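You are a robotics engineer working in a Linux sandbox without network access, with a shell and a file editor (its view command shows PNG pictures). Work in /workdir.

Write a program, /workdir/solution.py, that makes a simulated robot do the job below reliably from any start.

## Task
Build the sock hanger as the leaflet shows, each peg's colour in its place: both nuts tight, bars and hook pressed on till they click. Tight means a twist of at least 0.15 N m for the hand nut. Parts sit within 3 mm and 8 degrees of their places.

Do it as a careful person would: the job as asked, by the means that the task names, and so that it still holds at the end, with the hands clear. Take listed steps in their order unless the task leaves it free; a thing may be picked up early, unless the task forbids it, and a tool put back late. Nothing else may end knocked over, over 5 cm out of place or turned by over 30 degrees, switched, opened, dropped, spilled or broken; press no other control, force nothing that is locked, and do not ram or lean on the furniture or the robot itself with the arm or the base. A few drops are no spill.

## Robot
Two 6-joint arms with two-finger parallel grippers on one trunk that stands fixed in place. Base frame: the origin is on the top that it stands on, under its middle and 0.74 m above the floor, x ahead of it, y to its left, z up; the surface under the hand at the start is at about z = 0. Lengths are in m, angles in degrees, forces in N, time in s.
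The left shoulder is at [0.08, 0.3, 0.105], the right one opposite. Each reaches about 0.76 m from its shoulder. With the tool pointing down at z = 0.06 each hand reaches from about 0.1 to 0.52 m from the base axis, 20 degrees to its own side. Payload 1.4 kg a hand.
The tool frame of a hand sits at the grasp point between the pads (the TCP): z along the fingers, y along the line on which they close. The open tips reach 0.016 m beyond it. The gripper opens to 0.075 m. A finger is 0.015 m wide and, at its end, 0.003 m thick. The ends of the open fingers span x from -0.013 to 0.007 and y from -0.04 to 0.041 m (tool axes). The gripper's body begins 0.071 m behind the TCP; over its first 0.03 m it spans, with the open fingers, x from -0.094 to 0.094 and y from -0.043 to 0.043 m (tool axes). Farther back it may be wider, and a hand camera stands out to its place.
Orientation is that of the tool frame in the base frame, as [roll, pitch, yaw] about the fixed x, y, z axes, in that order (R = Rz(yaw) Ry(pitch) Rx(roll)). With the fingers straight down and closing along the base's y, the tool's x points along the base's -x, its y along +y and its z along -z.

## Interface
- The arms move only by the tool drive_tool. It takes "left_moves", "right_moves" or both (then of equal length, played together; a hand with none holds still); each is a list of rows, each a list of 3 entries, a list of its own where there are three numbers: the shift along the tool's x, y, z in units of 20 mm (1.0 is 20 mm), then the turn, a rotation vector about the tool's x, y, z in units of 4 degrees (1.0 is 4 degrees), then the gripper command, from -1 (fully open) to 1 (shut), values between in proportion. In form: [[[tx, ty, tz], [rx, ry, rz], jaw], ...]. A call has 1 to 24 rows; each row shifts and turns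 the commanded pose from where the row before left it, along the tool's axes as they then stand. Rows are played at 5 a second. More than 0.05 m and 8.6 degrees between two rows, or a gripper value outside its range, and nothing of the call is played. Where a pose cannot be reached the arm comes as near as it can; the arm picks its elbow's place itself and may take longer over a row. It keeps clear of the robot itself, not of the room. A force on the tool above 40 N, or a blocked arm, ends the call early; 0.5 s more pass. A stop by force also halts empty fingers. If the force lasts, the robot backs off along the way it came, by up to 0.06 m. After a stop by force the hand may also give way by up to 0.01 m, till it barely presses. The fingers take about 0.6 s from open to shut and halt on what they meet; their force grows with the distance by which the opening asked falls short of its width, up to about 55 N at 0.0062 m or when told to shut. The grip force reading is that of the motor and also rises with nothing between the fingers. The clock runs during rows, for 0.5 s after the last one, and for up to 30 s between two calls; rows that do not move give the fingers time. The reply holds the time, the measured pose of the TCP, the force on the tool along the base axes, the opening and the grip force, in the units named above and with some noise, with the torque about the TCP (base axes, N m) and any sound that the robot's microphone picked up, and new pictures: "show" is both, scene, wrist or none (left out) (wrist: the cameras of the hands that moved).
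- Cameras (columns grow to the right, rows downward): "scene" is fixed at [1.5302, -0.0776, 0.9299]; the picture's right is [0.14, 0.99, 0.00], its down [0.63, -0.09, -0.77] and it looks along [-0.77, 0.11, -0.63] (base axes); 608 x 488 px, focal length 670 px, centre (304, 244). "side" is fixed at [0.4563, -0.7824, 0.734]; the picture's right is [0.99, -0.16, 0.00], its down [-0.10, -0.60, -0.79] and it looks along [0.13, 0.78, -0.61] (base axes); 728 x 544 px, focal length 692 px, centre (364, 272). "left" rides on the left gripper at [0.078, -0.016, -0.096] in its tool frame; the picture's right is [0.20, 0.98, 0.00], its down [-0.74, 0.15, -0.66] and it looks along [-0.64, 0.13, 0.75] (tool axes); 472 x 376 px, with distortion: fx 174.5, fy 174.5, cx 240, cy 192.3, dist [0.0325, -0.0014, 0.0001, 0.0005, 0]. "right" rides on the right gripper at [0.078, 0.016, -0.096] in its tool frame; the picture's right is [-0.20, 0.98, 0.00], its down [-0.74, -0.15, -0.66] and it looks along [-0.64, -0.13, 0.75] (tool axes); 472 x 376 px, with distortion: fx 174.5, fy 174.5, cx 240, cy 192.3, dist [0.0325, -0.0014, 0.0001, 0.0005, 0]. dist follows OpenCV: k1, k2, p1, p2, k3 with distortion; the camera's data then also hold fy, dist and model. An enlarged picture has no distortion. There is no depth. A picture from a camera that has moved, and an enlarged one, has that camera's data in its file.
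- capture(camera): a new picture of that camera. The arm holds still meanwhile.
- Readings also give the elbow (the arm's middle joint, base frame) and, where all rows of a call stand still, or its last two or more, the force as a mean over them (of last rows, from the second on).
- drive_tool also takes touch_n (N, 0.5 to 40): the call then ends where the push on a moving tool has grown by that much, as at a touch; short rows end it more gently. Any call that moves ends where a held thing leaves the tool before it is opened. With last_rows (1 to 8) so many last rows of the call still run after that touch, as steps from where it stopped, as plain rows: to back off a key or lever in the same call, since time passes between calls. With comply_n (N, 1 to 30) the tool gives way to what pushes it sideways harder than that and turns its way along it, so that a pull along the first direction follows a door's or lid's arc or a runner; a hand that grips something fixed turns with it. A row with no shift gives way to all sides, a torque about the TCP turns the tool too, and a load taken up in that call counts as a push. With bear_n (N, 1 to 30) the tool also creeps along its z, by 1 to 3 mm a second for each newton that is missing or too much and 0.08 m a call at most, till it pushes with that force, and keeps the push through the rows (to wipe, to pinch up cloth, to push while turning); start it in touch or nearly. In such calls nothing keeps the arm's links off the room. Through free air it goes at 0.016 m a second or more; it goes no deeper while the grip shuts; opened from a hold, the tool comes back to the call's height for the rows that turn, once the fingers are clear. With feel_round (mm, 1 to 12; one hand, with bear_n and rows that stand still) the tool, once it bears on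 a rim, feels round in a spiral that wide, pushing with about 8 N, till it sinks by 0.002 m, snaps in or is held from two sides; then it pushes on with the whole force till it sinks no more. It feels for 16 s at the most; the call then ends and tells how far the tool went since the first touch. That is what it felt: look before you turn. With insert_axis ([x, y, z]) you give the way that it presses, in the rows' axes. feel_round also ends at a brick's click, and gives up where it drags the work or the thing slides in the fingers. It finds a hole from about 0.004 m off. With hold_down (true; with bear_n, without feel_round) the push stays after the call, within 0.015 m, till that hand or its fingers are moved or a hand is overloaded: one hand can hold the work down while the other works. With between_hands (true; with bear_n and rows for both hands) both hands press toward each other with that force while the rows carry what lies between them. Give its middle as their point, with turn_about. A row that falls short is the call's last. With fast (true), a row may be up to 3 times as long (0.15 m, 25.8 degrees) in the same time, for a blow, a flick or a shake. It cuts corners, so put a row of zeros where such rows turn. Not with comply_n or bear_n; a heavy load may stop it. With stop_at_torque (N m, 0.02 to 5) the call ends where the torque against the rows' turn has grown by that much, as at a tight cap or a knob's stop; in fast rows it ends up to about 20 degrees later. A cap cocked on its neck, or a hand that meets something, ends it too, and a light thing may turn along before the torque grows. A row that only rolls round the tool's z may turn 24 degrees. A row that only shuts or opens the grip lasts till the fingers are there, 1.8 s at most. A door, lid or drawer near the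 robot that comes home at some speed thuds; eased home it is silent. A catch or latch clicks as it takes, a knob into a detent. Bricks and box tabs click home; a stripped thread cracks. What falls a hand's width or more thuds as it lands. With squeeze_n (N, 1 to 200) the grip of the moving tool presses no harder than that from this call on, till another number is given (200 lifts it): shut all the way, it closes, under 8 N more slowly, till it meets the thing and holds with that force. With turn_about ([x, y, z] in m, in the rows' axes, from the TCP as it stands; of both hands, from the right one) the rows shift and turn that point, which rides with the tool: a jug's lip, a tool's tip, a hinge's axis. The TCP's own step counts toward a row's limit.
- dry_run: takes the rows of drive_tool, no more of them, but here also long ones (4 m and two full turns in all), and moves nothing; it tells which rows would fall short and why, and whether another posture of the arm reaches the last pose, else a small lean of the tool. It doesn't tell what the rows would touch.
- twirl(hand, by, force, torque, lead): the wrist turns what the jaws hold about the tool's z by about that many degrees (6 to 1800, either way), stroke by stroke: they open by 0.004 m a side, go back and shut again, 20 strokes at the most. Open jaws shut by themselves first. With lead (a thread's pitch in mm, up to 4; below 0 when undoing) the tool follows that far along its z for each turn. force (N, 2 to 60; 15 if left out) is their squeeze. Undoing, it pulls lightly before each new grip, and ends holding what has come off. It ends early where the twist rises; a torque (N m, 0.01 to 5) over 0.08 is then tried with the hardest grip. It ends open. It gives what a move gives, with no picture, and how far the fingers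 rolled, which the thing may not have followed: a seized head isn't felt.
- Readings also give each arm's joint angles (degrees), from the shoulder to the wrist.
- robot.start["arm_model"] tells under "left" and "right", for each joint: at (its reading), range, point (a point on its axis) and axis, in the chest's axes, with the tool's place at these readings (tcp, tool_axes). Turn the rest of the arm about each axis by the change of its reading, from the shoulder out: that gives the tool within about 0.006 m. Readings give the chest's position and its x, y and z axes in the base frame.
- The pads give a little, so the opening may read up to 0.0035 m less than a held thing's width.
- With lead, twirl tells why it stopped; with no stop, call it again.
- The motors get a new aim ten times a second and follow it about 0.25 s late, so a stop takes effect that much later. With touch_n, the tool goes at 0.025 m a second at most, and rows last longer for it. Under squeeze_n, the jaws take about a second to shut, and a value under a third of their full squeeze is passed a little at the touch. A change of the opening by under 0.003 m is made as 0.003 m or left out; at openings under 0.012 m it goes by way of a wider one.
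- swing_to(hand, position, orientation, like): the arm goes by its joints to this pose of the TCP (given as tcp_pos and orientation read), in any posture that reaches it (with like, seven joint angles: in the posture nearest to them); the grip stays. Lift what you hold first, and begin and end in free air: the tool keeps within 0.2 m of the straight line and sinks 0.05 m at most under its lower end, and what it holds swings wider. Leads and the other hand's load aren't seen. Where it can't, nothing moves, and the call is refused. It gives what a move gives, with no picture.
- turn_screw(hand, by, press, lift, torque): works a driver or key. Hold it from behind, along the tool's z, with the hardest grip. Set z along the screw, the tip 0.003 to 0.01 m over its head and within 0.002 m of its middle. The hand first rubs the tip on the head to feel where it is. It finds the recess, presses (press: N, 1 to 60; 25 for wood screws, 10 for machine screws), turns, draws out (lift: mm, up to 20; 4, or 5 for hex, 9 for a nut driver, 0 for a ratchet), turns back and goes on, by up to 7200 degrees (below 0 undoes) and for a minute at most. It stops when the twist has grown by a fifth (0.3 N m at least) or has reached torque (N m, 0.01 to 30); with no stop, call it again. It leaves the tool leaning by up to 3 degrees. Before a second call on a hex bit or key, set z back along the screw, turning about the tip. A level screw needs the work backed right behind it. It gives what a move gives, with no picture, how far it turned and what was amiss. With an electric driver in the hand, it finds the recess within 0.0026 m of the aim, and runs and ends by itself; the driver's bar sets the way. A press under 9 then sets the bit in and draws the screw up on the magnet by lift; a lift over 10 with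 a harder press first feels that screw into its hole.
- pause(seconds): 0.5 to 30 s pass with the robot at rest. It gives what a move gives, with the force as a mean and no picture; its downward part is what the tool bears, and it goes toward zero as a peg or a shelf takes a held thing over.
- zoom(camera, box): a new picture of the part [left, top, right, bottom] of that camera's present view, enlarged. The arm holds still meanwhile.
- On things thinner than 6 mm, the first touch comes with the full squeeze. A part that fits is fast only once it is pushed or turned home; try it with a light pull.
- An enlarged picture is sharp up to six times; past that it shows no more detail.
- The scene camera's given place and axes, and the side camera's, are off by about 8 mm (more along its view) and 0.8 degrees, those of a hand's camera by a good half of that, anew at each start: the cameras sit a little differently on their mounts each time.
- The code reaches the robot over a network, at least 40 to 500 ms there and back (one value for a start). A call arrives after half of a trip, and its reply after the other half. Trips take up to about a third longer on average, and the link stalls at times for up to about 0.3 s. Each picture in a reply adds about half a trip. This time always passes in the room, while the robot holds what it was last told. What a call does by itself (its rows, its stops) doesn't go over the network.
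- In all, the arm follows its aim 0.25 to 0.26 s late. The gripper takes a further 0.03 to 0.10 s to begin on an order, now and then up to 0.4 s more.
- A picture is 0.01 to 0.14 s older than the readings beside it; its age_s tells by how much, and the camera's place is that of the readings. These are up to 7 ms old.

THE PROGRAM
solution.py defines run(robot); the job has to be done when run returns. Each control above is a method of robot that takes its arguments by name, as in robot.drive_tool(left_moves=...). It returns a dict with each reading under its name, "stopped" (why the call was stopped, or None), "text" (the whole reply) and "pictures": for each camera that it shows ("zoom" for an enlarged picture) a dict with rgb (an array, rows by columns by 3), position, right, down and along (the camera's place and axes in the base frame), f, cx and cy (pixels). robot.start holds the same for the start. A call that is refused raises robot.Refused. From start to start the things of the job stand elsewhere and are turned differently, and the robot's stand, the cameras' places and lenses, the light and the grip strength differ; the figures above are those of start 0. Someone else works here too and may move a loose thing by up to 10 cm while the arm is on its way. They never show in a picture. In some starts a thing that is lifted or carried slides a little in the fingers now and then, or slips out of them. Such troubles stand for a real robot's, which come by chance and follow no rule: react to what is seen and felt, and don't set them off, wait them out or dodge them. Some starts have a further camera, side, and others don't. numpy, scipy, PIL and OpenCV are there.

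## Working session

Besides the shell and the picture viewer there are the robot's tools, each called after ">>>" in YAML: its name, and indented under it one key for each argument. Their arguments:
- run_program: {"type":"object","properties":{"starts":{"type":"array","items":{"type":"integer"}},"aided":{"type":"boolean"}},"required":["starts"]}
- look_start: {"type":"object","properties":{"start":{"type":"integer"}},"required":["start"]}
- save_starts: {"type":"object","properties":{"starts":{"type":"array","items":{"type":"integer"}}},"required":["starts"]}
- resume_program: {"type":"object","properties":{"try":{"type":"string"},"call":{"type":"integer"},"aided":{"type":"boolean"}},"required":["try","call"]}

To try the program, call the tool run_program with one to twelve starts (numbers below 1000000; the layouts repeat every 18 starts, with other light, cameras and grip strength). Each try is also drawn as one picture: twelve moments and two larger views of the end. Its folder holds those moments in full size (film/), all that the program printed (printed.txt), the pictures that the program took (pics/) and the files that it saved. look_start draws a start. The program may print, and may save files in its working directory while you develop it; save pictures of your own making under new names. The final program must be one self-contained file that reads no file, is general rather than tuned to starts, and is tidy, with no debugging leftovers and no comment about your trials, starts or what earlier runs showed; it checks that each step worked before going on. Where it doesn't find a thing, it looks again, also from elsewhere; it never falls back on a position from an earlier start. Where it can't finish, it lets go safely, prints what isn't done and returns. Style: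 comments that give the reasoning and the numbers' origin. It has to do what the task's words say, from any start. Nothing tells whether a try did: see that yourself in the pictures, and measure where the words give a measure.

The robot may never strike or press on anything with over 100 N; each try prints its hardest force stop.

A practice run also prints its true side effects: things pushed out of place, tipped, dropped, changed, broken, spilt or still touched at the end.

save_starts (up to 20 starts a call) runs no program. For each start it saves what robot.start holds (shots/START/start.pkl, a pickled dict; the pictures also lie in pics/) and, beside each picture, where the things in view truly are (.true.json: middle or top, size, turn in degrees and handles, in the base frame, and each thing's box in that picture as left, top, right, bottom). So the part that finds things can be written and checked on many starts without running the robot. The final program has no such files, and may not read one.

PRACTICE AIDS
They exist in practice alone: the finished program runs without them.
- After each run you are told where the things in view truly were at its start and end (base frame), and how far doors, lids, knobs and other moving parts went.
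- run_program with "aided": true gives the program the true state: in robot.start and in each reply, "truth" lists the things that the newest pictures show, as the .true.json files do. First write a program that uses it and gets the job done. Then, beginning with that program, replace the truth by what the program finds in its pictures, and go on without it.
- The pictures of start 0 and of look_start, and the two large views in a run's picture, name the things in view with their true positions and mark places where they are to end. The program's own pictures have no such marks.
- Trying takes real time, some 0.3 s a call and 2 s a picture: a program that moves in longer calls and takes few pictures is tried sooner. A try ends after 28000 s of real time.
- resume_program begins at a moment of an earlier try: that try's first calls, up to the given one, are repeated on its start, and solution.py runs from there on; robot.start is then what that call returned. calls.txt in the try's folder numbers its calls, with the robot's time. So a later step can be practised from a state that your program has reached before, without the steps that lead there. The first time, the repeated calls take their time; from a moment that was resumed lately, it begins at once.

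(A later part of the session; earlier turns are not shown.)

```bash
cd /workdir && cat src/75_finding.py
```

```text
# ---------------------------------------------------------------- finding things

def paint_distance(features, paint):
    """How unlike a paint each colour is, in standard deviations. Shade and sheen change the
    brightness and the saturation much, but the hue hardly at all."""
    nominal = PAINT_FEATURES[paint]
    vivid = np.linalg.norm(nominal[..., 1:], axis=-1)
    hue, off = unit(nominal[..., 1:]), features - nominal * (1, 0.8, 0.8)
    along = np.sum(off[..., 1:] * hue, -1)
    across = np.linalg.norm(off[..., 1:] - along[..., None] * hue, axis=-1)
    return np.sqrt((off[..., 0] / (0.11 + 0.28 * vivid)) ** 2 + (along / (0.05 + 0.18 * vivid)) ** 2 + (across / 0.05) ** 2)


class Clues:
    """A view at a third of its size, beside what the known things would look like in it."""

    def __init__(self, view, known=()):
        self.view, self.features = view, view.features(1.0)[1::3, 1::3]
        grid = np.stack(np.meshgrid(*(np.arange(1, size, 3) for size in view.size)), -1)
        self.rays = view.rays(grid.reshape(-1, 2))
        self.depth, self.paint = np.full(grid.shape[:2], np.inf), np.full(grid.shape[:2], -1)
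        self.explain(list(known) + view.shades)

    def explain(self, bodies):
        depth, paint = (hit.reshape(self.depth.shape) for hit in first_hits(bodies, self.view.eye.world()[:3, 3], self.rays))
        self.paint, self.depth = np.where(depth < self.depth, paint, self.paint), np.minimum(depth, self.depth)

    def seek(self, paint):
        """Rates each pixel, from -1 to 1, for showing this paint rather than what is known to be there."""
        paint = PAINTS.index(paint)
        known = np.where(self.paint < 0, 2.5, np.minimum(paint_distance(self.features, self.paint), 3))
        for ground in ('mat', 'table'):  # these shine, so they are also compared with their own surroundings
            mask = self.paint == PAINTS.index(ground)
            if mask.any():
                blur = self.view.f / 3 * 0.02 / np.median(self.depth[mask])
                near = cv2.GaussianBlur(np.dstack([self.features, mask]) * mask[..., None], (0, 0), blur)[mask]
                known[mask] = np.minimum(known[mask], np.linalg.norm(self.features[mask] - near[:, :3] / near[:, 3:], axis=1) / 0.07)
        self.rating = np.clip(np.maximum(known, 1.2) - np.maximum(paint_distance(self.features, paint), 1.2), -0.4, 1)
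        alike = cv2.dilate((self.paint == paint).astype(np.uint8), np.ones((3, 3))) > 0
        self.rating[alike] = np.minimum(self.rating[alike], 0)
        wide = cv2.GaussianBlur(self.rating, (0, 0), self.view.f / 3 * 0.025 / np.median(self.depth[self.paint >= 0]))
        self.rating -= np.clip(2 * wide - 0.3, 0, np.maximum(self.rating, 0))  # no part is as big as a table or an arm

    def rate(self, points):
        """The rating at each point, or 0 where it can't be seen."""
        local = apply(inv(self.view.eye.world()), points).astype(np.float32)
        at = np.floor((self.view.centre + 0.5 + self.view.f * local[..., :2] / np.maximum(local[..., 2:], 0.01)) / 3).astype(int)
        inside = np.all((at >= 0) & (at < self.rating.shape[::-1]), -1)
        column, row = np.moveaxis(at * inside[..., None], -1, 0)
        return self.rating[row, column] * (inside & (np.linalg.norm(local, axis=-1) < self.depth[row, column] + 4 * MM))


def merits(clues, Ts, points, weights=1.0):
    """How well the views agree with a thing's points, for each of a batch of its poses."""
    out = []
    for batch in np.array_split(Ts, len(Ts) // 4000 + 1):
        placed = points @ batch[:, :3, :3].transpose(0, 2, 1) + batch[:, None, :3, 3]
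        out.append(np.mean(sum(clue.rate(placed) for clue in clues) * weights, 1))
    return np.concatenate(out)


def apart(places, merit, distance, most):
    """Indices of the best places, no two of them close together."""
    picks, left = [], np.argsort(-merit)
    while len(left) and len(picks) < most:
        picks.append(left[0])
        left = left[np.linalg.norm(places[left] - places[left[0]], axis=1) > distance]
    return picks


def core_points(shape, count=90):
    """Points just under the surface of a shape."""
    points = np.random.default_rng(0).uniform(shape.low, shape.high, (40000, 3))
    return points[np.abs(shape.gap(points) + 1.5 * MM) < 0.7 * MM][:count]


def patch(x, y, counts):
    """Points (m) of a grid over a level oblong (mm), and points 15 mm outside its rim."""
    xs, ys = (np.linspace(low + 15, high - 15, count) for (low, high), count in zip((x, y), counts))
    inside = [(a, b, 0) for a in xs for b in ys]
    outside = [(a, b, 0) for a in xs for b in (y[0] - 15, y[1] + 15)] + [(a, b, 0) for a in (x[0] - 15, x[1] + 15) for b in ys]
    return np.array(inside + outside) * MM, np.r_[np.ones(len(inside)), -np.ones(len(outside))]


PAGE = LEAFLET_BOARD @ pose(rot_z(math.pi) @ rot_x(90 * DEG))  # x to the reader's right, y up the page
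SEATS = {'spine': [shift(z=SPINE_TOP * MM)],
         **dict.fromkeys(COLOURS, [shift(x * MM, k * RACK_PITCH * MM, RACK_TOP * MM) for x in RACK_ROWS for k in range(-2, 3)])}
KIT_LIST = ['spine'] + 4 * ['blue'] + 4 * ['yellow'] + 2 * ['red'] + 4 * ['bar'] + 2 * ['nut'] + ['post', 'hook']
RESTS = np.array([np.eye(3), rot_x(math.pi), rot_x(90 * DEG), rot_x(-90 * DEG), rot_y(90 * DEG), rot_y(-90 * DEG)])
CELL = 3 * MM
CELLS = np.stack(np.meshgrid(np.arange(-0.5, 0.47, CELL), np.arange(-0.36, 0.19, CELL), [0.0], indexing='ij'), -1)[:, :, 0]
ON_MAT = np.all(np.abs(CELLS[..., :2]) < (0.37, 0.128), -1)
UNKNOWN_SHAPE = Shape([box(about(0, 740), about(0, 255), (0, SPINE_TOP + STUD_HEIGHT), 'clear', lines='none')])
# Postures with the hand off the tray and over the bare table, against which the black fingers show well.
ASIDE = {'left': [np.array([swing, -20, 95, 72, 0, 0]) * DEG for swing in (60, 40)],
         'right': [np.array([-40, -25, 75, 60, yaw, 0]) * DEG for yaw in (-15, 15)]}
CORES = {name: core_points(SHAPES[name]) for name in KIT_LIST}
EYES = [[(x, BAR_EYE), (x, -BAR_EYE), (-x, -BAR_EYE), (-x, BAR_EYE)] for x in TENONS[::-1]] + [[(SPINE_EYE, 0), (-SPINE_EYE, 0)]]
PLAN_MIDDLE, PLAN_SCALE = np.array([100.8, 44.6]), 0.364
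PART_PAINTS = {'spine': 'white', 'bar': 'teal', 'nut': 'orange', 'post': 'grey', 'hook': 'white', **{c: c for c in COLOURS}}


def best_of(entries):
    return max(entries, key=lambda entry: entry[0])


def standing(shift_mm, turn_deg):
    """Covariance of the pose of a thing that stands on a level surface."""
    return spread((shift_mm, shift_mm, 0.01), (0.01, 0.01, turn_deg))


class Finder(Cell):
    def named(self, name, parent):
        return [thing for thing in self.things if thing.name == name and thing.parent is parent]

    def kit(self):
        return [thing for thing in self.things if thing.name != 'leaflet']

    # --- looking

    def sight(self, camera, part):
        """How many points of a part's outline a fixed camera would show, enlarged."""
        width, height = 6 * camera.size
        picture = {'rgb': np.broadcast_to(0, (height, width, 3)), 'f': 6 * camera.f, 'cx': width / 2, 'cy': height / 2}
        return Outline(View(picture, camera.frame), part, self.scene(), 6).plain.sum()

    def look(self, arm, region, free=(), witness=None, pressed=False):
        """Fits the hand and the free things to its camera's view of a region, and to the view of
        the fixed camera that shows most of the `witness`: the one lacks depth, the other detail."""
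        views = [self.snap(arm.camera, region)]
        if witness is not None:
            views.append(self.snap(max(self.fixed, key=lambda camera: self.sight(camera, witness)), region))
        steady = [] if pressed else self.kit()
        return self.fit(views, list(free), [thing for thing in self.things if thing in steady or set(thing.chain()) & set(free)])

    def lookout(self, arm, point, earlier=()):
        """A pose of the hand, well clear of things, from which its camera sees a point past the
        fingers; if it can be, from another side than from the `earlier` places."""
        outward = math.atan2(*(point - arm.kin.base)[1::-1])
        best, others = (-math.inf, None), [body for body in self.scene() if body not in arm.bodies()]
        for turn, tilt, distance in itertools.product((0, -30, 30, -60, 60), (0, 15, 30, 45, 60), (0.25, 0.33, 0.42, 0.55)):
            rot = pointing(outward + turn * DEG, tilt * DEG)
            sight = rot @ rot_y(-17 * DEG)[:, 2]  # the middle of what the hand leaves free of the picture
            place = point - distance * sight
            T = pose(rot, place - rot @ arm.camera.frame.T[:3, 3])
            joints = arm.joints(T)[None]
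            if arm.kin.margin(joints) < 8 * DEG:
                continue
            hidden = first_hits(others, place, unit(cube(point, 0.015) - place))[0] < distance - 0.04
            again = sum(max(0, sight @ unit(point - other)) ** 12 for other in earlier)
            merit = -8 * distance - abs(turn) / 100 - 4 * hidden.mean() - 4 * again
            if merit > best[0] and self.gaps(arm, joints, 0.03, self.other(arm).bodies(), reach=0.04).min() > 0.035:
                best = (merit, T)
        return best

    # --- the tray and the leaflet

    def standing_places(self, clues, points, weights, most):
        """The likeliest poses of a big thing that stands on the table within the arms' reach."""
        x, y, yaw = np.reshape(np.meshgrid(np.arange(0.1, 0.8, 0.03), np.arange(-0.6, 0.7, 0.03), np.arange(0, 360, 8) * DEG), (3, -1))
        Ts = poses(turns(2, yaw), np.c_[x, y, 0 * x])
        for size in (1, 0.6, 0.3):
            best = Ts[np.argsort(-merits(clues, Ts, points, weights))[:300]]
            jitter = self.random.standard_normal((15, 300, 3)) * size
            Ts = (best @ poses(turns(2, jitter[..., 2] * 3 * DEG), jitter * (0.012, 0.012, 0))).reshape(-1, 4, 4)
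        ends = np.c_[Ts[:, :2, 3], 0.2 * Ts[:, :2, 0]]
        return Ts[apart(ends, merits(clues, Ts, points, weights), 0.02, most)]

    def find_tray(self, camera):
        """The mat is a dark oblong on the light table; the holders on it tell its ends apart."""
        clues = Clues(self.snap(camera))
        clues.rating = np.clip((np.percentile(clues.features[..., 0], 85) - 0.22 - clues.features[..., 0]) / 0.1, -1, 1)
        tray, told, best = Frame(np.eye(4), standing(10, 1.5), None, SHAPES['tray'], 'tray'), camera.frame.T, (0.45, None)
        for T in self.standing_places([clues], *patch(about(0, 740), about(0, 255), (10, 4)), 2):
            for turn in (0, math.pi):
                tray.T = T @ pose(rot_z(turn))
                support = Fit([clues.view], [tray], self.scene() + [tray], [camera.frame, tray]).solve().support()[0]
                best = best_of([best, (support, tray.T, camera.frame.T)])
                camera.frame.T = told
        say('tray', camera.name, best[0])
        return None if best[1] is None else best[1:]

    def find_leaflet(self):
        """The page is light and has print all over it."""
        clues = [Clues(self.snap(camera), self.stand) for camera in self.fixed]
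        for clue in clues:
            light = clue.view.features(0.6)[..., 0]
            paper = cv2.morphologyEx(light, cv2.MORPH_CLOSE, np.ones((7, 7)))
            near = clue.view.f * 0.02 / np.linalg.norm(clue.view.eye.T[:3, 3] - self.tray.T[:3, 3])
            ink = cv2.GaussianBlur(((paper - light > 0.06) & (paper > np.percentile(light, 85) - 0.15)).astype(np.float32), (0, 0), near)
            clue.rating = np.clip(np.minimum((paper - np.percentile(light, 85) + 0.2) / 0.08, ink / 0.04 - 1), -1, 1)[1::3, 1::3]
        points, weights = patch(about(0, LEAFLET_WIDTH), (0, LEAFLET_SLOPE), (7, 5))
        leaflet, best = Frame(np.eye(4), standing(15, 4), None, SHAPES['leaflet'], 'leaflet'), (0.55, None)
        for leaflet.T in self.standing_places(clues, apply(PAGE, points), weights, 12):
            support, count = Fit([clue.view for clue in clues], [leaflet], self.scene() + [leaflet], [leaflet]).solve().support()
            best = best_of([best, (support * min(1, count / 100), leaflet.T)])
        say('leaflet', best[0])
        return best[1]

    def pin_to_robot(self):
        """The fixed cameras' places are told to some 2 cm. The arms' feet, whose places are
        exact, show by how much they, and with them the tray, have to be shifted."""
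        robot = Frame(shift(*self.tray.T[:2, 3]), standing(20, 0.8))
        feet = [Frame(inv(robot.T) @ arm.foot.T, None, robot, FOOT_SHAPE) for arm in self.arms]
        scene = self.things + feet + [body for arm in self.arms for body in arm.bodies()]
        views = [self.snap(camera, cube(self.arms[0].foot.T[:3, 3] * (1, 1, 0), (0.09, 0.15, 0.02))) for camera in self.fixed]
        fit = Fit(views, feet, scene, [robot]).solve()
        say('pin', *fit.support())
        if fit.support()[0] > 0.5:
            for frame in [self.tray, self.leaflet] + [camera.frame for camera in self.fixed]:
                frame.T = fit.priors[0] @ inv(robot.T) @ frame.T

    def read_colours(self, camera):
        """The pegs' colours for each group of eyes, from the leaflet's view from above."""
        spots = [apply(self.leaflet.T @ PAGE, [(np.array(eye) * PLAN_SCALE + PLAN_MIDDLE + (dx, dy)).tolist() + [0]
                                               for eye in eyes for dx in (-1, 1) for dy in (-2, 2)] * np.full(3, MM))
                 for eyes in EYES]
        view = self.snap(camera, np.concatenate([cube(spot, 0.02) for spot in np.concatenate(spots)]))
        seen = [cv2.remap(view.features(0.8), view.pixels(points)[None].astype(np.float32), None, cv2.INTER_LINEAR) for points in spots]
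        unlike = {order: [np.median(paint_distance(features, PAINTS.index(paint))) for features, paint in zip(seen, order)]
                  for order in itertools.permutations(COLOURS)}
        best, second = sorted(unlike, key=lambda order: sum(unlike[order]))[:2]
        say('colours', best, np.array(unlike[best]), np.array(unlike[second]))
        return best if max(unlike[best]) < 3.5 and sum(unlike[second]) > sum(unlike[best]) + 3 else None

    # --- the parts

    def relief(self):
        """The height of what a part could lie on, over the cells of the tray's surroundings:
        once for all known things, and once without the high ones, under which a part can roll."""
        above = apply(self.tray.T, 100 * UP)
        rays = unit(apply(self.tray.T, CELLS.reshape(-1, 3)) - above)
        top = np.maximum(above[2] + rays[:, 2] * first_hits(self.things, above, rays)[0], 0).reshape(CELLS.shape[:2])
        return np.array([top, np.where(top > 0.04, MAT_TOP * MM, top)])

    def guesses(self, name, clues, area, rests):
        """Likely poses of a loose part in an area of the cells. Poses are drawn at random round the
        spots where the views agree on its colour, let down on what lies there, and the fittest breed."""
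        shape, relief, to_tray, out = SHAPES[name], self.relief(), inv(self.tray.T), []

        def dropped(Ts, layer):
            skin = apply(to_tray, SKINS[name] @ Ts[:, :3, :3].transpose(0, 2, 1) + Ts[:, None, :3, 3])
            cell = np.clip(np.rint((skin - CELLS[0, 0])[..., :2] / CELL).astype(int), 0, np.array(CELLS.shape[:2]) - 1)
            Ts[:, 2, 3] += np.max(relief[layer, cell[..., 0], cell[..., 1]] - skin[..., 2], 1) + shape.r.max()
            return Ts

        heights = np.arange(6 * MM, max(shape.high[2] - shape.low[2], 0.02), 0.01)
        some = area & np.all(np.indices(area.shape) % 2, 0)
        spots = CELLS[some] + UP * (relief[:, None, some, None] + heights[:, None, None])
        layers, spots = np.repeat((0, 1), spots[0].size // 3), apply(self.tray.T, spots.reshape(-1, 3))
        merit = merits(clues, poses(np.eye(3), spots), cube(np.zeros(3), 3 * MM)[[0, 3, 5, 6]]) + 0.01 * layers
        for seed in apart(spots, merit, max(0.025, 0.5 * shape.radius), 6):
            rot = turns(2, self.random.uniform(0, 2 * math.pi, 1500)) @ self.random.choice(rests, 1500)
            at_seed = np.einsum('nij,nj->ni', rot, self.random.choice(CORES[name], 1500))
            Ts = dropped(poses(rot, spots[seed] - at_seed + self.random.normal(0, 3 * MM, (1500, 3))), layers[seed])
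            for size in 0.7 ** np.arange(6):
                best = Ts[np.argsort(-merits(clues, Ts, CORES[name]))[:40]]
                steps = self.random.normal(0, size * 4 * MM, (8, 40, 3))
                rot = turns(2, 2 * steps[..., 2] / shape.radius) @ best[:, :3, :3]
                young = poses(rot, best[:, :3, 3] + (best[:, :3, :3] - rot) @ shape.middle + steps)
                Ts = np.r_[best, dropped(young.reshape(-1, 4, 4), layers[seed])]
                if size > 0.6:
                    out += list(Ts[apart(Ts[:, :3, :3].reshape(-1, 9), merits(clues, Ts, CORES[name]), 1.5, 3)[1:]])
            out.append(Ts[np.argmax(merits(clues, Ts, CORES[name]))])
        return np.reshape(out, (-1, 4, 4))

    def proof(self, part, clues):
        """Fits a part to the views' edges, and rates it by these and by its colour."""
        fit = Fit([clue.view for clue in clues], [part], self.things + self.stand + [part], [part]).solve()
        support, count = fit.support()
        return support * count / (count + 15) + 0.3 * min(1.0, merits(clues, part.T[None], CORES[part.name])[0])

    def likeliest(self, name, clues, near=np.zeros(3), reach=math.inf, enough=0.85, seats=()):
        """The rating and pose of the part of this kind that the views show best among what is not yet known.
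        A true pose rates about 1 and a false one about 0.5. Of poses that fit about as well, the plainest
        wins: in a seat, upright, level, askew."""
        for clue in clues:
            clue.seek(PART_PAINTS[name])
        part, found = Frame(np.eye(4), spread(0.4, 0.5), None, SHAPES[name], name), [(0.0, None)]
        seats = np.array(list(seats) + [self.tray.T @ seat for seat in SEATS.get(name, ())])
        if len(seats):
            part.T = seat = seats[np.argmax(merits(clues, seats, CORES[name]))]
            found.append((self.proof(part, clues) + 0.15, seat))
        around = np.linalg.norm(apply(self.tray.T, CELLS)[..., :2] - near[:2], axis=2) < reach
        turn = 3 * MM / part.shape.radius / DEG
        for area, upright in itertools.product((around & ON_MAT, around & ~ON_MAT), (True, False)):
            if area.sum() < 20 or best_of(found)[0] > enough:
                continue
            # A bar's two faces look alike, so it is never taken to lie on its back.
            Ts, level = self.guesses(name, clues, area, RESTS[:1] if upright else RESTS[1 + (name == 'bar'):]), []
            for part.T in Ts[np.argsort(-merits(clues, Ts, CORES[name]))[:10]]:
                axes = block_diag(part.T[:3, :3], part.T[:3, :3])
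                part.cov = axes.T @ standing(2.5, turn) @ axes
                level.append((self.proof(part, clues) + 0.06 + 0.06 * upright, part.T))
            found += level
            part.cov = spread(2.5, 1.5 * turn)
            for _, part.T in sorted(level, key=lambda entry: -entry[0])[:4 * (best_of(found)[0] < enough)]:
                found.append((self.proof(part, clues), part.T))
        self.debug = found[1:]
        say('locate', name, round(best_of(found)[0], 2), None if len(found) == 1 else pose_step(self.tray.world(), best_of(found)[1]) * MMD)
        return best_of(found)

    def locate(self, name, clues, least, **limits):
        rating, T = self.likeliest(name, clues, **limits)
        if rating < least:
            return None
        part = self.add(name, inv(self.tray.T) @ T, self.tray)
        for clue in clues:
            clue.explain([part])
        return part

    def keepsake(self, view):
        """Clues from a view, which stay true when the arms move on."""
        view.eye = Frame(view.eye.world())
        view.shades = [Frame(body.world(), shape=body.shape) for arm in self.arms for body in arm.bodies()]
        return Clues(view, self.things + self.stand)

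    def fixed_clues(self, regions):
        clues = []
        for camera in self.fixed:
            views = [self.snap(camera, region) for region in regions]
            self.fit(views, [], self.kit()).keep()
            clues += [self.keepsake(view) for view in views]
        return clues

    def hand_clues(self, arms, point, size, earlier=()):
        """Takes a hand to where it overlooks a point; what it sees of known things also calibrates it."""
        places = [clue.view.eye.T[:3, 3] for clue in earlier]
        _, T, arm = best_of([(*self.lookout(arm, point, places), arm) for arm in arms])
        if T is None:
            return []
        self.rest(self.other(arm))
        self.travel(arm, T, 0.03)
        views = [self.snap(arm.camera), self.snap(arm.camera, cube(point, (size, size, 0.04)))]
        self.fit(views, [], self.kit()).keep()
        return [self.keepsake(views[1])]

    def find_furniture(self):
        """Finds the tray and the leaflet, and brings the fixed cameras into one frame with the tray."""
        seen = {camera: self.find_tray(camera) for camera in self.fixed}
        seen = {camera: result for camera, result in seen.items() if result}
        if not seen:
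            return False
        self.things, self.fixed = [], list(seen)
        self.tray = self.add('tray', seen[self.fixed[0]][0])
        for camera, (tray, eye) in seen.items():
            camera.frame.T, camera.frame.cov = self.tray.T @ inv(tray) @ eye, spread((3, 3, 8), 0.3)
        leaflet = self.find_leaflet()
        if leaflet is not None:
            self.leaflet = self.add('leaflet', leaflet)
        return leaflet is not None

    def survey(self):
        """Finds everything, and calibrates the hand cameras and the left arm on the way."""
        left, right = self.arms
        for attempt in range(3):
            if self.find_furniture():
                break
            left.slide(shift(-0.03, 0, 0.04) @ left.hand.T)
        else:
            raise Trouble('the tray and the leaflet are not both to be seen')
        self.pin_to_robot()

        # Till the parts are found, the arms keep out of the whole space that they could fill.
        self.stand.append(Frame(np.eye(4), None, self.tray, UNKNOWN_SHAPE))
        left.slide(shift(z=0.04) @ left.hand.T)
        right.slide(shift(0, -0.01, 0.03) @ right.hand.T)
        for arm, postures in ((right, [self.HOME['right']]), (left, [])):
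            if not any(self.travel(arm, posture) or self.find_mount(arm) for posture in postures + ASIDE[arm.side]):
                raise Trouble(f'the {arm.side} camera does not show its fingers')

        on_tray = lambda x: apply(self.tray.T, (x, 0, 0.04))
        clues = self.fixed_clues([apply(self.tray.T, cube((x, 0, 0.05), (0.2, 0.14, 0.05))) for x in (-0.2, 0.2)])
        missing = [name for name in KIT_LIST if name not in SEATS or not self.locate(name, clues, 0.85, reach=0)]
        for least, spots in ((0.78, (-0.3, 0.05)), (0.72, (-0.33,)), (0.66, (-0.1, -0.3)), (0.6, (0.2, -0.33))):
            for x in spots if missing else ():
                clues += self.hand_clues([left], on_tray(x), 0.13, clues)
            missing = [name for name in missing if not self.locate(name, clues, least)]
        self.stand.pop()
        if missing:
            raise Trouble('not found: ' + ', '.join(missing))
        self.spine = self.named('spine', self.tray)[0]

    def refind(self, part, seats):
        """Seeks a part that has slipped or been moved, in ever wider circles round where it last was."""
        self.things.remove(part)
        clues, last = [], part.world()[:3, 3] * (1, 1, 0) + 0.05 * UP
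        for least, size in ((0.85, 0.14), (0.75, 0.14), (0.7, 0.25), (0.62, 0.45)):
            limits = dict(near=last, reach=1.4 * size, enough=1.1, seats=seats)
            clues += self.fixed_clues([cube(last, (size, size, 0.05))])
            rating, T = self.likeliest(part.name, clues, **limits)
            spot = (apply(T, part.shape.middle), part.shape.radius + 0.04) if rating > 0.65 else (last, size)
            clues += self.hand_clues(self.arms, *spot, clues)
            found = self.locate(part.name, clues, least, **limits)
            if found:
                return found
        raise Trouble(f'the {part.name} is not to be found')
```

```bash
cd /workdir && cat src/80_handling.py
```

```text
# ---------------------------------------------------------------- taking and placing

class Hold:
    """A way to hold a part, in the part's frame: the tool's pose once the jaws are shut (T), while
    they are open (reach) and before it goes in (hover), and the part's width there."""

    def __init__(self, T, width, cost=0.0, reach=None, hover=None):
        self.T, self.width, self.cost = T, width, cost
        self.reach = T if reach is None else reach
        self.hover = shift(z=0.022) @ self.reach @ shift(z=-0.008) if hover is None else hover
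        self.opening = max(width + 14 * MM, 0.02)


def fingertip(point, heading, tilt):
    """The tool's pose that has the fingers' lowest corner at this point (mm)."""
    return pose(pointing(heading * DEG, tilt * DEG), point * MM) @ shift(-6 * MM, 0, -TIP * MM)


def grasp(point, heading, tilt):
    """Steep fingers cover more of a part when their corner lies back a little, flat ones when it lies ahead."""
    return fingertip(point + rot_z(heading * DEG)[:, 0] * 0.2 * (tilt - 45), heading, tilt)


def places(x, y, z, turns=(0, 180)):
    return [pose(rot_z(turn * DEG), np.array([x, y, z]) * MM) for turn in turns]


def holds(point, width, headings, cost=0.0, askew=(0,)):
    """Holds at a point of a part. Coming a little askew adds to the reach; the jaws then turn the part."""
    return [Hold(grasp(point, h, t), width * MM, cost + 0.03 * abs(t - 35) + 0.15 * abs(a), grasp(point, h + a, t))
            for h in headings for a in askew for t in range(11, 72, 3)]


def leaflet_holds():
    """Holds on the board's top edge, with the fingers slanting along it."""
    out = []
    for tilt in range(56, 76, 3):
        for x in range(-40, 41, 10):
            T = pose(pointing(0, tilt * DEG), np.array([x, -BOARD / 2, LEAFLET_SLOPE - 12]) * MM)
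            hover = shift(0, -0.003, 0.03) @ T @ pose(rot_y(-5 * DEG) @ rot_z(-12 * DEG))
            out.append(Hold(LEAFLET_BOARD @ T, BOARD * MM, 0.02 * abs(x) + 0.02 * tilt, hover=LEAFLET_BOARD @ hover))
            out[-1].opening = 0.045
    return out


def bar_holds():
    """Beside the hub, so that the fingers stay clear of the spine, or by an eye where the arm is too short for that."""
    return [hold for side in (-1, 1) for y, width in ((26, 12.9), (37, 12.9), (48, 12.9), (85, 19.7))
            for hold in holds(np.array([0, side * y, 2]), width, [-side * 90], y / 60, (0, -3, 3, -6, 6))]


def peg_holds():
    point = np.array([0, 0, 2])
    return holds(point, 13.7, (-90, 90), askew=(0, -5, 5)) + holds(point, 23.6, (0, 180), askew=(0, -5, 5))


def round_holds(floor, width, headings=range(0, 360, 10)):
    return holds(np.array([0, 0, floor]), width, headings)


HOLDS = {'bar': bar_holds(), 'post': round_holds(22, 15), 'nut': round_holds(8, 22), 'leaflet': leaflet_holds(),
         'hook': round_holds(4, 22, [h + turn for h in (0, 180) for turn in range(-30, 31, 10)]),
         **dict.fromkeys(COLOURS, peg_holds())}


PRESS_HOLDS = {'bar': [Hold(grasp(np.array([0, 0, 5]), heading, tilt), 17 * MM, 0.12 * abs(tilt))
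                       for heading in (-90, 90) for tilt in range(-12, 66, 3)], 'hook': HOLDS['hook']}
NUT_OPENING = 0.034
APPROACH = 15 * MM
PROUD = {'bar': 7, 'nut': 10, 'hook': 9}  # mm; how far above its place a part may sit before it is driven home
FAIR_COST = dict.fromkeys(COLOURS, 30)  # a dearer way is compared with ways that change the grip


def spine_doubt(part=None):
    """The spine has little play in its cradle, but the weight of one peg rolls it by up to 6 degrees."""
    if part is not None and part.name in COLOURS:
        return spread((0.5, 0.7, 0.7), (2.5, 0.15, 0.1))
    return spread((0.5, 0.3, 0.4), (0.4, 0.15, 0.1))


class Push:
    """An arm that pushes what it grips straight down, at a point, and turns it back if it sits askew."""

    SINKING = 8 * MM  # the foam tray mostly gives way by this much at about 3 N, and then is firm
    WIND = 20 * DEG  # a joint that is aimed 23 degrees past its place counts as blocked

    def __init__(self, arm, point, askew):
        self.arm, self.start, self.point = arm, shift(*point), apply(inv(arm.hand.T), point)
        self.tool, self.force, self.snapped = pose(rot_z(-askew)) @ inv(self.start) @ arm.hand.T, 0.0, False
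        arm.bear(UP, self.point)
        self.most = min(28, self.WIND / np.abs(arm.outer_torques(arm.q) / arm.STIFFNESS).max())
        arm.bear()

    def sunk(self):
        return self.start[2, 3] - apply(self.arm.hand.T, self.point)[2]

    def to(self, force, rock=(0, 0, 0)):
        arm = self.arm
        sinking = np.clip(self.sunk(), 0, 2 * self.SINKING) if self.force > 3 < force else min(force / 4, 1) * self.SINKING
        self.force = min(force, self.most)
        arm.bear(self.force * UP, self.point)
        reply = arm.nudge(shift(z=-sinking) @ self.start @ pose(rot_exp(rock)) @ self.tool, free=False)
        self.snapped |= 'snap' in reply.get('heard', '')
        say('  push', arm.side, round(self.force, 1), (apply(arm.hand.T, self.point) - self.start[:3, 3]) @ KIT[:3, :3] * 1e3, rot_log((arm.hand.T @ inv(self.tool))[:3, :3]) @ KIT[:3, :3] / DEG, arm.force, (arm.aim - arm.q) / DEG if arm.aim is not None else None)
        if reply['stopped']:
            raise Trouble(f'the {arm.side} arm was stopped while pressing')

    def home(self, fast):
        """The least twist on a push fit makes it bind, so the hand rocks round as the force grows."""
        for step in range(24):
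            if not self.snapped and not fast:
                self.to(min(7 + 3 * step, 11 + step), rot_z(2.4 * step)[:, 0] * 2 * DEG)
        while self.force > 4:
            self.to(max(4, self.force - 8))


class Station:
    """A pose of a part on a base frame, where it can be taken or left. It goes in straight down,
    first meets the base `entry` above that pose, and is let go `drop` above it."""

    def __init__(self, base, goal, entry=0.0, drop=0.0, cost=0.0, part=None):
        self.base, self.goal, self.entry, self.drop, self.cost, self.part = base, goal, entry, drop, cost, part
        self.rise = entry - drop + APPROACH

    def world(self):
        return self.base.world() @ shift(z=self.drop) @ self.goal


def station_of(part):
    """A peg hangs deep in its slot, and whatever is up on the spine may sit on a stud."""
    T = part.world()
    deep = PEG_LENGTH - 7 if part.name in COLOURS and lean_of(T) < 45 * DEG else 15 * (T[2, 3] > 0.08 or part.name == 'leaflet')
    return Station(part.parent, part.T, deep * MM, part=part)


class Handling(Finder):
    # --- planning

    def strain(self, arm, tools):
        """A cost for working at the first of some poses and passing the others, in batches. It grows
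        near a joint's stop, and as the elbow straightens, where the hand's height scatters most."""
        joints = arm.joints(tools)
        margins = np.maximum(arm.kin.margin(joints), 1e-9)
        margin = np.minimum(margins[..., 0], margins.min(-1) + 4 * DEG)
        cost = (6 * DEG / margin) ** 2 + (40 * DEG / (joints[..., 0, 2] - FOREARM_BEND)) ** 2
        return np.where(margins.min(-1) > 1e-9, cost, np.inf)

    def full_strain(self, arm, station, hold, moved):
        """The same for one hold at one station, with a cost for coming near things."""
        T = station.world()
        tool = T @ (hold.reach if station.part else hold.T)
        tools = np.array([tool, T @ hold.hover, shift(z=station.rise) @ tool])
        cost = self.strain(arm, tools)
        if cost == math.inf or (station.part and station.part.shape.gap(apply(hold.T, arm.palm_skin)).min() < 2 * MM):
            return math.inf
        ignore = ([station.part] if station.part else moved) + self.other(arm).bodies()
        gap = self.gaps(arm, arm.joints(tools), hold.opening, ignore, reach=0.012).min()
        return cost + (4 * MM / gap) ** 2 if gap > 0 else math.inf

    def plan(self, parts, ends, arms, holds, relays=()):
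        """The cheapest way to bring one of the parts to one of the ends by one of the arms, with up to two
        changes of grip at the relays. Returns its cost and its first leg: arm, start, hold and end.
        Gaps take long to work out, so this is done only along the way that looks best so far."""
        stations = [station_of(part) for part in parts] + ends + list(relays)
        kinds = np.repeat([0, 1, 2], [len(parts), len(ends), len(relays)])
        grips = list(itertools.product(self.arms, holds))
        Ts = np.array([station.world() for station in stations])[:, None]
        tools = np.where(kinds[:, None, None, None], Ts @ [hold.T for hold in holds], Ts @ [hold.reach for hold in holds])
        cost = np.hstack([self.strain(arm, tools[:, :, None]) + np.where((kinds != 1) | (arm in arms), 0.1, np.inf)[:, None]
                          for arm in self.arms]).astype(np.float32)
        of_station, of_grip = (np.array(costs, np.float32) for costs in ([s.cost for s in stations], [h.cost for _, h in grips]))
        sure = set()
        while len(sure) < 4000:
            to_go, legs = np.where(kinds == 1, of_station, np.inf), []
            for _ in range(3 if len(relays) else 1):
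                leaving = cost + to_go[:, None]
                taking = cost + (leaving.min(0) + of_grip)
                legs.append((taking.min(1), taking.argmin(1), leaving.argmin(0)))
                to_go = np.where(kinds == 2, legs[-1][0] + of_station, np.inf)
            total, last, at = min((leg[0][i], count, i) for count, leg in enumerate(legs) for i in range(len(parts)))
            if total == math.inf:
                break
            way = []
            for _, grip, end in legs[last::-1]:
                way += [(at, grip[at]), (end[grip[at]], grip[at])]
                at = way[-1][0]
            if sure.issuperset(way):
                arm, hold = grips[way[0][1]]
                say('plan', parts[0].name, round(total, 1), len(sure), [(grips[g][0].side, (pose_step(self.tray.T, stations[i].world())[:3] * 1e3).round().tolist(), tilt(inv(KIT) @ stations[i].world() @ grips[g][1].T)[:2]) for i, g in way])
                return total, arm, stations[way[0][0]], hold, stations[way[1][0]]
            for i, grip in set(way) - sure:
                cost[i, grip] = self.full_strain(grips[grip][0], stations[i], grips[grip][1], parts * (len(parts) == 1))
            sure.update(way)
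        return (math.inf,)

    def relays(self, name):
        """Free places where a part can be left for another grip: a rack's slot, or anywhere on the mat."""
        if name in COLOURS:
            taken = [thing.T[:3, 3] for thing in self.things if thing.parent is self.tray]
            return [Station(self.tray, seat @ turn, PEG_LENGTH * MM, 4 * MM, 6) for seat in SEATS[name] for turn in places(0, 0, 0)
                    if np.linalg.norm(taken - seat[:3, 3], axis=1).min() > 0.02]
        Ts = np.array([T for x in range(-340, 341, 40) for y in range(-100, 101, 40) for T in places(x, y, MAT_TOP, range(0, 360, 30))])
        points = (SKINS[name] * (1, 1, 0) + 0.02 * UP) @ Ts[:, :3, :3].transpose(0, 2, 1) + Ts[:, None, :3, 3]
        gap = np.min([thing.shape.gap(apply(inv(thing.world()) @ self.tray.T, points)).min(1) for thing in self.things], 0)
        return [Station(self.tray, T, cost=2.5) for T in Ts[(gap > 0.015) & np.all(np.abs(points[..., :2]) < (0.365, 0.122), (1, 2))]]

    # --- taking

    def attach(self, arm, part, hold):
        """The pads centre the part and square it up; along their faces it stays as it lay."""
        miss = pose_step(part.world() @ hold.reach, arm.hand.T) * (1, 0, 1, 0, 1, 0)
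        part.T, part.parent, arm.load, arm.held = inv(step_pose(hold.T, miss)), arm.hand, part, arm.width

    def detach(self, arm, parent):
        part, arm.load = arm.load, None
        part.T, part.parent = inv(parent.world()) @ part.world(), parent
        arm.bear()

    def carrying(self, arm, T):
        """The tool's pose that has the load at T."""
        return T @ inv(arm.load.T)

    def grip(self, arm, part, hold):
        self.travel(arm, part.world() @ hold.hover, hold.opening)
        region = cube((part.world() @ hold.T)[:3, 3], 0.06)
        loose = part if part.parent is self.tray else self.spine
        level = lean_of(part.T) < 0.5 * DEG
        loose.cov = spine_doubt() if loose is not part else spread((2, 2, 0.5), (0.3, 0.3, 1.5)) if level else spread(2, 3)
        fit = self.look(arm, region, [loose], None if level or loose is not part else part)
        if not fit.shows(part):
            fit.undo()
            raise Trouble(f'the {part.name} is not where it was')
        fit.keep()
        T = part.world() @ hold.reach
        arm.slide(shift(z=5 * MM) @ T)
        self.look(arm, region).keep()
        arm.settle(T)
        say('  grip', (arm.hand.T - T)[:3, 3] @ KIT[:3, :3] * 1e3)
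        arm.set_jaws(0, 200)
        if not -4.2 * MM < arm.width - hold.width < 3 * MM:  # the pads give by up to 3.5 mm
            raise Trouble(f'the jaws did not close on the {part.name}')

    def take(self, arm, start, hold):
        self.grip(arm, start.part, hold)
        self.attach(arm, start.part, hold)
        arm.slide(shift(z=start.rise) @ arm.hand.T)

    # --- placing

    def watch(self, arm, base, point, doubt=1.0, pressed=False):
        """Finds the load in the hand, and the hand against what is to take it."""
        part, holders = arm.load, base.chain()[:-2]
        base.cov = spread(0.2, (0.1, 0.1, 0.25))
        self.spine.cov = spine_doubt(part) + pressed * spread((0, 0, 1.4), (1, 0.25, 0))
        self.tray.cov = spread((0.2, 0.2, 1.4), 0.05)
        axes = block_diag(part.T[:3, :3], part.T[:3, :3])
        slid = axes.T @ spread((5, 0.5, 5), (1, 9, 1)) @ axes  # it can slide and turn along the pads
        for part.cov in (spread(doubt, doubt), slid + spread(1, 1)):
            fit = self.look(arm, cube(point, 0.045), [part] + (holders or [self.tray] * pressed), part, pressed)
            if fit.shows(part, 0.6):
                return fit
            fit.undo()
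        raise Trouble(f'the {part.name} is not seen in the hand')

    def enter(self, arm, end):
        """Lowers the load a little way into its place. Each move scatters by about as much as the
        parts have play, so it may take some tries. The arm is so soft that a miss does no harm,
        and a look shows by how much it missed."""
        part, base, aside = arm.load, end.base, np.zeros(2)
        tip = -PEG_LENGTH * MM * UP * (part.name in COLOURS)

        def over(height):
            return self.carrying(arm, base.world() @ shift(*aside, end.entry + height) @ end.goal)

        def stands():
            return apply(inv(base.world()) @ part.world(), tip) - apply(end.goal, tip) - end.entry * UP

        mouth = apply(base.world() @ end.goal, 0.5 * end.entry * UP)
        self.travel(arm, over(APPROACH))
        self.watch(arm, base, mouth, 2.5).keep()
        if end.entry == 0:
            return arm.slide(over(-MM), 0.3, free=False)
        for attempt in range(16):
            arm.nudge(over(7 * MM))
            if attempt % 4 == 0 or part.name in COLOURS:
                self.watch(arm, base, mouth).keep()
            say('  over', stands() * 1e3, 'aside', aside * 1e3, 'roll', round(rot_log(self.spine.T[:3, :3])[0] / DEG, 1))
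            arm.nudge(over(-6 * MM), free=False)
            read = stands()
            fit = self.watch(arm, base, mouth, pressed=True)
            seen, rot = stands(), pose_step(base.world() @ end.goal, part.world())[3:]
            say('  peck', read * 1e3, 'seen', seen * 1e3, rot / DEG, 'base', pose_step(fit.priors[-1], fit.free[-1].T) * MMD)
            fit.undo()
            if seen[2] < -1.8 * MM:
                break
            aside -= np.clip(seen[:2], -3 * MM, 3 * MM) * max(0.6 - 0.1 * attempt, 0.3)
        else:
            raise Trouble(f'the {part.name} did not go in')
        if end.entry - end.drop > 9 * MM:
            arm.slide(self.carrying(arm, end.world()), 0.3, free=False)
            say('  down', pose_step(base.world() @ end.goal, part.world()) * MMD, arm.force)

    def leave(self, arm, hold, end):
        part = arm.load
        self.enter(arm, end)
        back = arm.hand.T @ inv(hold.T) @ hold.hover
        self.detach(arm, end.base)
        arm.set_jaws(hold.opening)
        part.T = end.goal.copy()
        arm.slide(back)
        self.check(arm, part)

    def check(self, arm, part):
        """Looks whether a part that was just let go sits about where it is thought to."""
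        loose = [self.spine] if self.spine in part.chain() else []
        part.cov, self.spine.cov = spread((1, 1, 4), 1.5) if loose else standing(1.5, 2), spine_doubt(part)
        fit = self.look(arm, cube(apply(part.world(), part.shape.middle), 0.06), [part] + loose, part)
        say(part.name, pose_step(fit.priors[-1 - len(loose)], part.T) * MMD, 'spine', pose_step(shift(z=.088), self.spine.T) * MMD)
        if not fit.shows(part):
            fit.undo()
            raise Trouble(f'the {part.name} is not where it was left')
        fit.keep()

    def sits(self, part, end):
        """Whether a part is at an end: nuts and push fits stay up on their mates till they are driven home."""
        miss = pose_step(end.base.world() @ end.goal, part.world())
        if part.name == 'nut':
            miss[3:] = lean_of(inv(end.base.world()) @ part.world()), 0, 0
        slack = 3 * MM if end.entry else 8 * MM
        return np.hypot(*miss[:2]) < slack and -4 * MM < miss[2] < PROUD.get(part.name, 3) * MM and np.linalg.norm(miss[3:]) < 8 * DEG

    def back_off(self, arm, opening):
        arm.bear()
        arm.set_jaws(max(opening, arm.width))
        with contextlib.suppress(Trouble):
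            arm.slide(shift(z=0.022) @ arm.hand.T @ shift(z=-0.008))

    def recover(self, arm, hold, start, ends):
        """After a mishap the part is put back if it is still held, and else sought. Returns it."""
        part = start.part
        if arm.load is not None:
            try:
                arm.slide(shift(z=0.015) @ arm.hand.T, 0.3)
                self.leave(arm, hold, Station(start.base, start.goal, start.entry, 4 * MM * (start.entry > 0)))
                return part
            except Trouble as trouble:
                print(trouble)
        if arm.load is not None:
            raise Trouble(f'the {part.name} can neither be placed nor put back')
        self.back_off(arm, hold.opening)
        return self.refind(part, [end.base.world() @ end.goal for end in ends])

    def bring(self, parts, ends, arms=None):
        """Brings one of the parts to one of the ends, whatever goes wrong on the way, and returns it."""
        name, arms = parts[0].name, arms or self.arms
        for _ in range(10):
            way = self.plan(parts, ends, arms, HOLDS[name])
            if way[0] > FAIR_COST.get(name, 8):
                way = self.plan(parts, ends, arms, HOLDS[name], self.relays(name))
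            if len(way) == 1:
                raise Trouble(f'neither arm can take the {name} to its place')
            _, arm, start, hold, end = way
            part = start.part
            try:
                self.rest(self.other(arm))
                self.take(arm, start, hold)
                self.leave(arm, hold, end)
            except Trouble as trouble:
                print(trouble)
                say('TROUBLE', trouble)
                part = self.recover(arm, hold, start, ends)
            for end in ends:
                if self.sits(part, end):
                    part.T, part.parent = inv(end.base.world()) @ part.world(), end.base
                    return part
            parts = [part]
        raise Trouble(f'the {name} did not get to its place')

    # --- pressing

    def press(self, team):
        """Each arm of a team pushes its part home till it snaps; meanwhile the other one bears down
        a little as a counterweight."""
        pushes, holds = {}, {}
        for arm in self.arms:
            if arm not in team:
                self.rest(arm)
        for arm, part in team.items():
            way = self.plan([part], [Station(part.parent, part.T)], [arm], PRESS_HOLDS[part.name])
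            if len(way) == 1:
                raise Trouble(f'the {arm.side} arm can\'t get at the {part.name} to press it')
            holds[arm] = way[3]
        try:
            for arm, part in team.items():
                self.grip(arm, part, holds[arm])
                pushes[part] = Push(arm, apply(part.world(), 0.005 * UP), wrap(yaw_of(part.T), math.pi))
            for force in (1.5, 4):
                for push in pushes.values():
                    push.to(force)
            for part, push in pushes.items():
                push.home(part in self.fast)
            for force in (1.5, 0):
                for push in pushes.values():
                    push.to(force)
        finally:
            self.fast |= {part for part, push in pushes.items() if push.snapped}
            for arm in team:
                arm.bear()
                arm.set_jaws(holds[arm].opening)
            for arm in team:
                self.back_off(arm, holds[arm].opening)

    # --- turning

    def stroke(self, arm, stud):
        """The longest clockwise stroke round a nut, as tool poses about the foot of its stud.
        The wrist can't stand upright this far out, so the slanting hand has to swing round the stud."""
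        headings = math.degrees(math.atan2(*(stud - arm.kin.base)[1::-1])) + np.arange(90, -91, -3)
        best = []
        for tilt in range(35, 61, 5):
            tools = np.array([grasp(np.array([0, 0, PLATE + 11]), heading, tilt) for heading in headings])
            joints = arm.joints(shift(*stud) @ tools)
            free = (arm.kin.margin(joints) > 5 * DEG) & (joints[:, 2] - FOREARM_BEND > 28 * DEG)
            if free.any():
                free[free] = self.gaps(arm, joints[free], NUT_OPENING, self.other(arm).bodies(), reach=0.012).min(1) > 4 * MM
            for run in np.split(np.arange(len(tools)), np.nonzero(np.diff(free))[0] + 1):
                if free[run[0]] and len(run) > len(best) + 1:
                    best = tools[run]
        return best

    def turn(self, arm, tools, squeeze, pace, **options):
        """One stroke: grips, turns, opens and swings back. Returns how far it turned, and whether it was stopped."""
        arm.settle(tools[0], 2.5 * MM, 3)
        arm.set_jaws(0, squeeze)
        if abs(arm.width - 0.0205) > 2.5 * MM:
            arm.set_jaws(NUT_OPENING)
            raise Trouble('the jaws did not close on the nut')
        start = arm.hand.T
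        arm.bear(1.2 * UP)  # else the scatter in height could lift the light hanger off its cradle
        reply = arm.follow(arm.joints(tools), pace, free=False, **options)
        turned = -yaw_of(arm.hand.T @ inv(start))
        say('  turn', squeeze, round(turned / DEG), arm.width, arm.torque, reply['stopped'], [k for k in reply if k.startswith('stop')])
        arm.bear()
        arm.set_jaws(NUT_OPENING)
        arm.follow(arm.joints(tools[:max(2, round(turned / (3 * DEG)) + 1)][::-1]), 1.25)
        return turned, reply['stopped']
```

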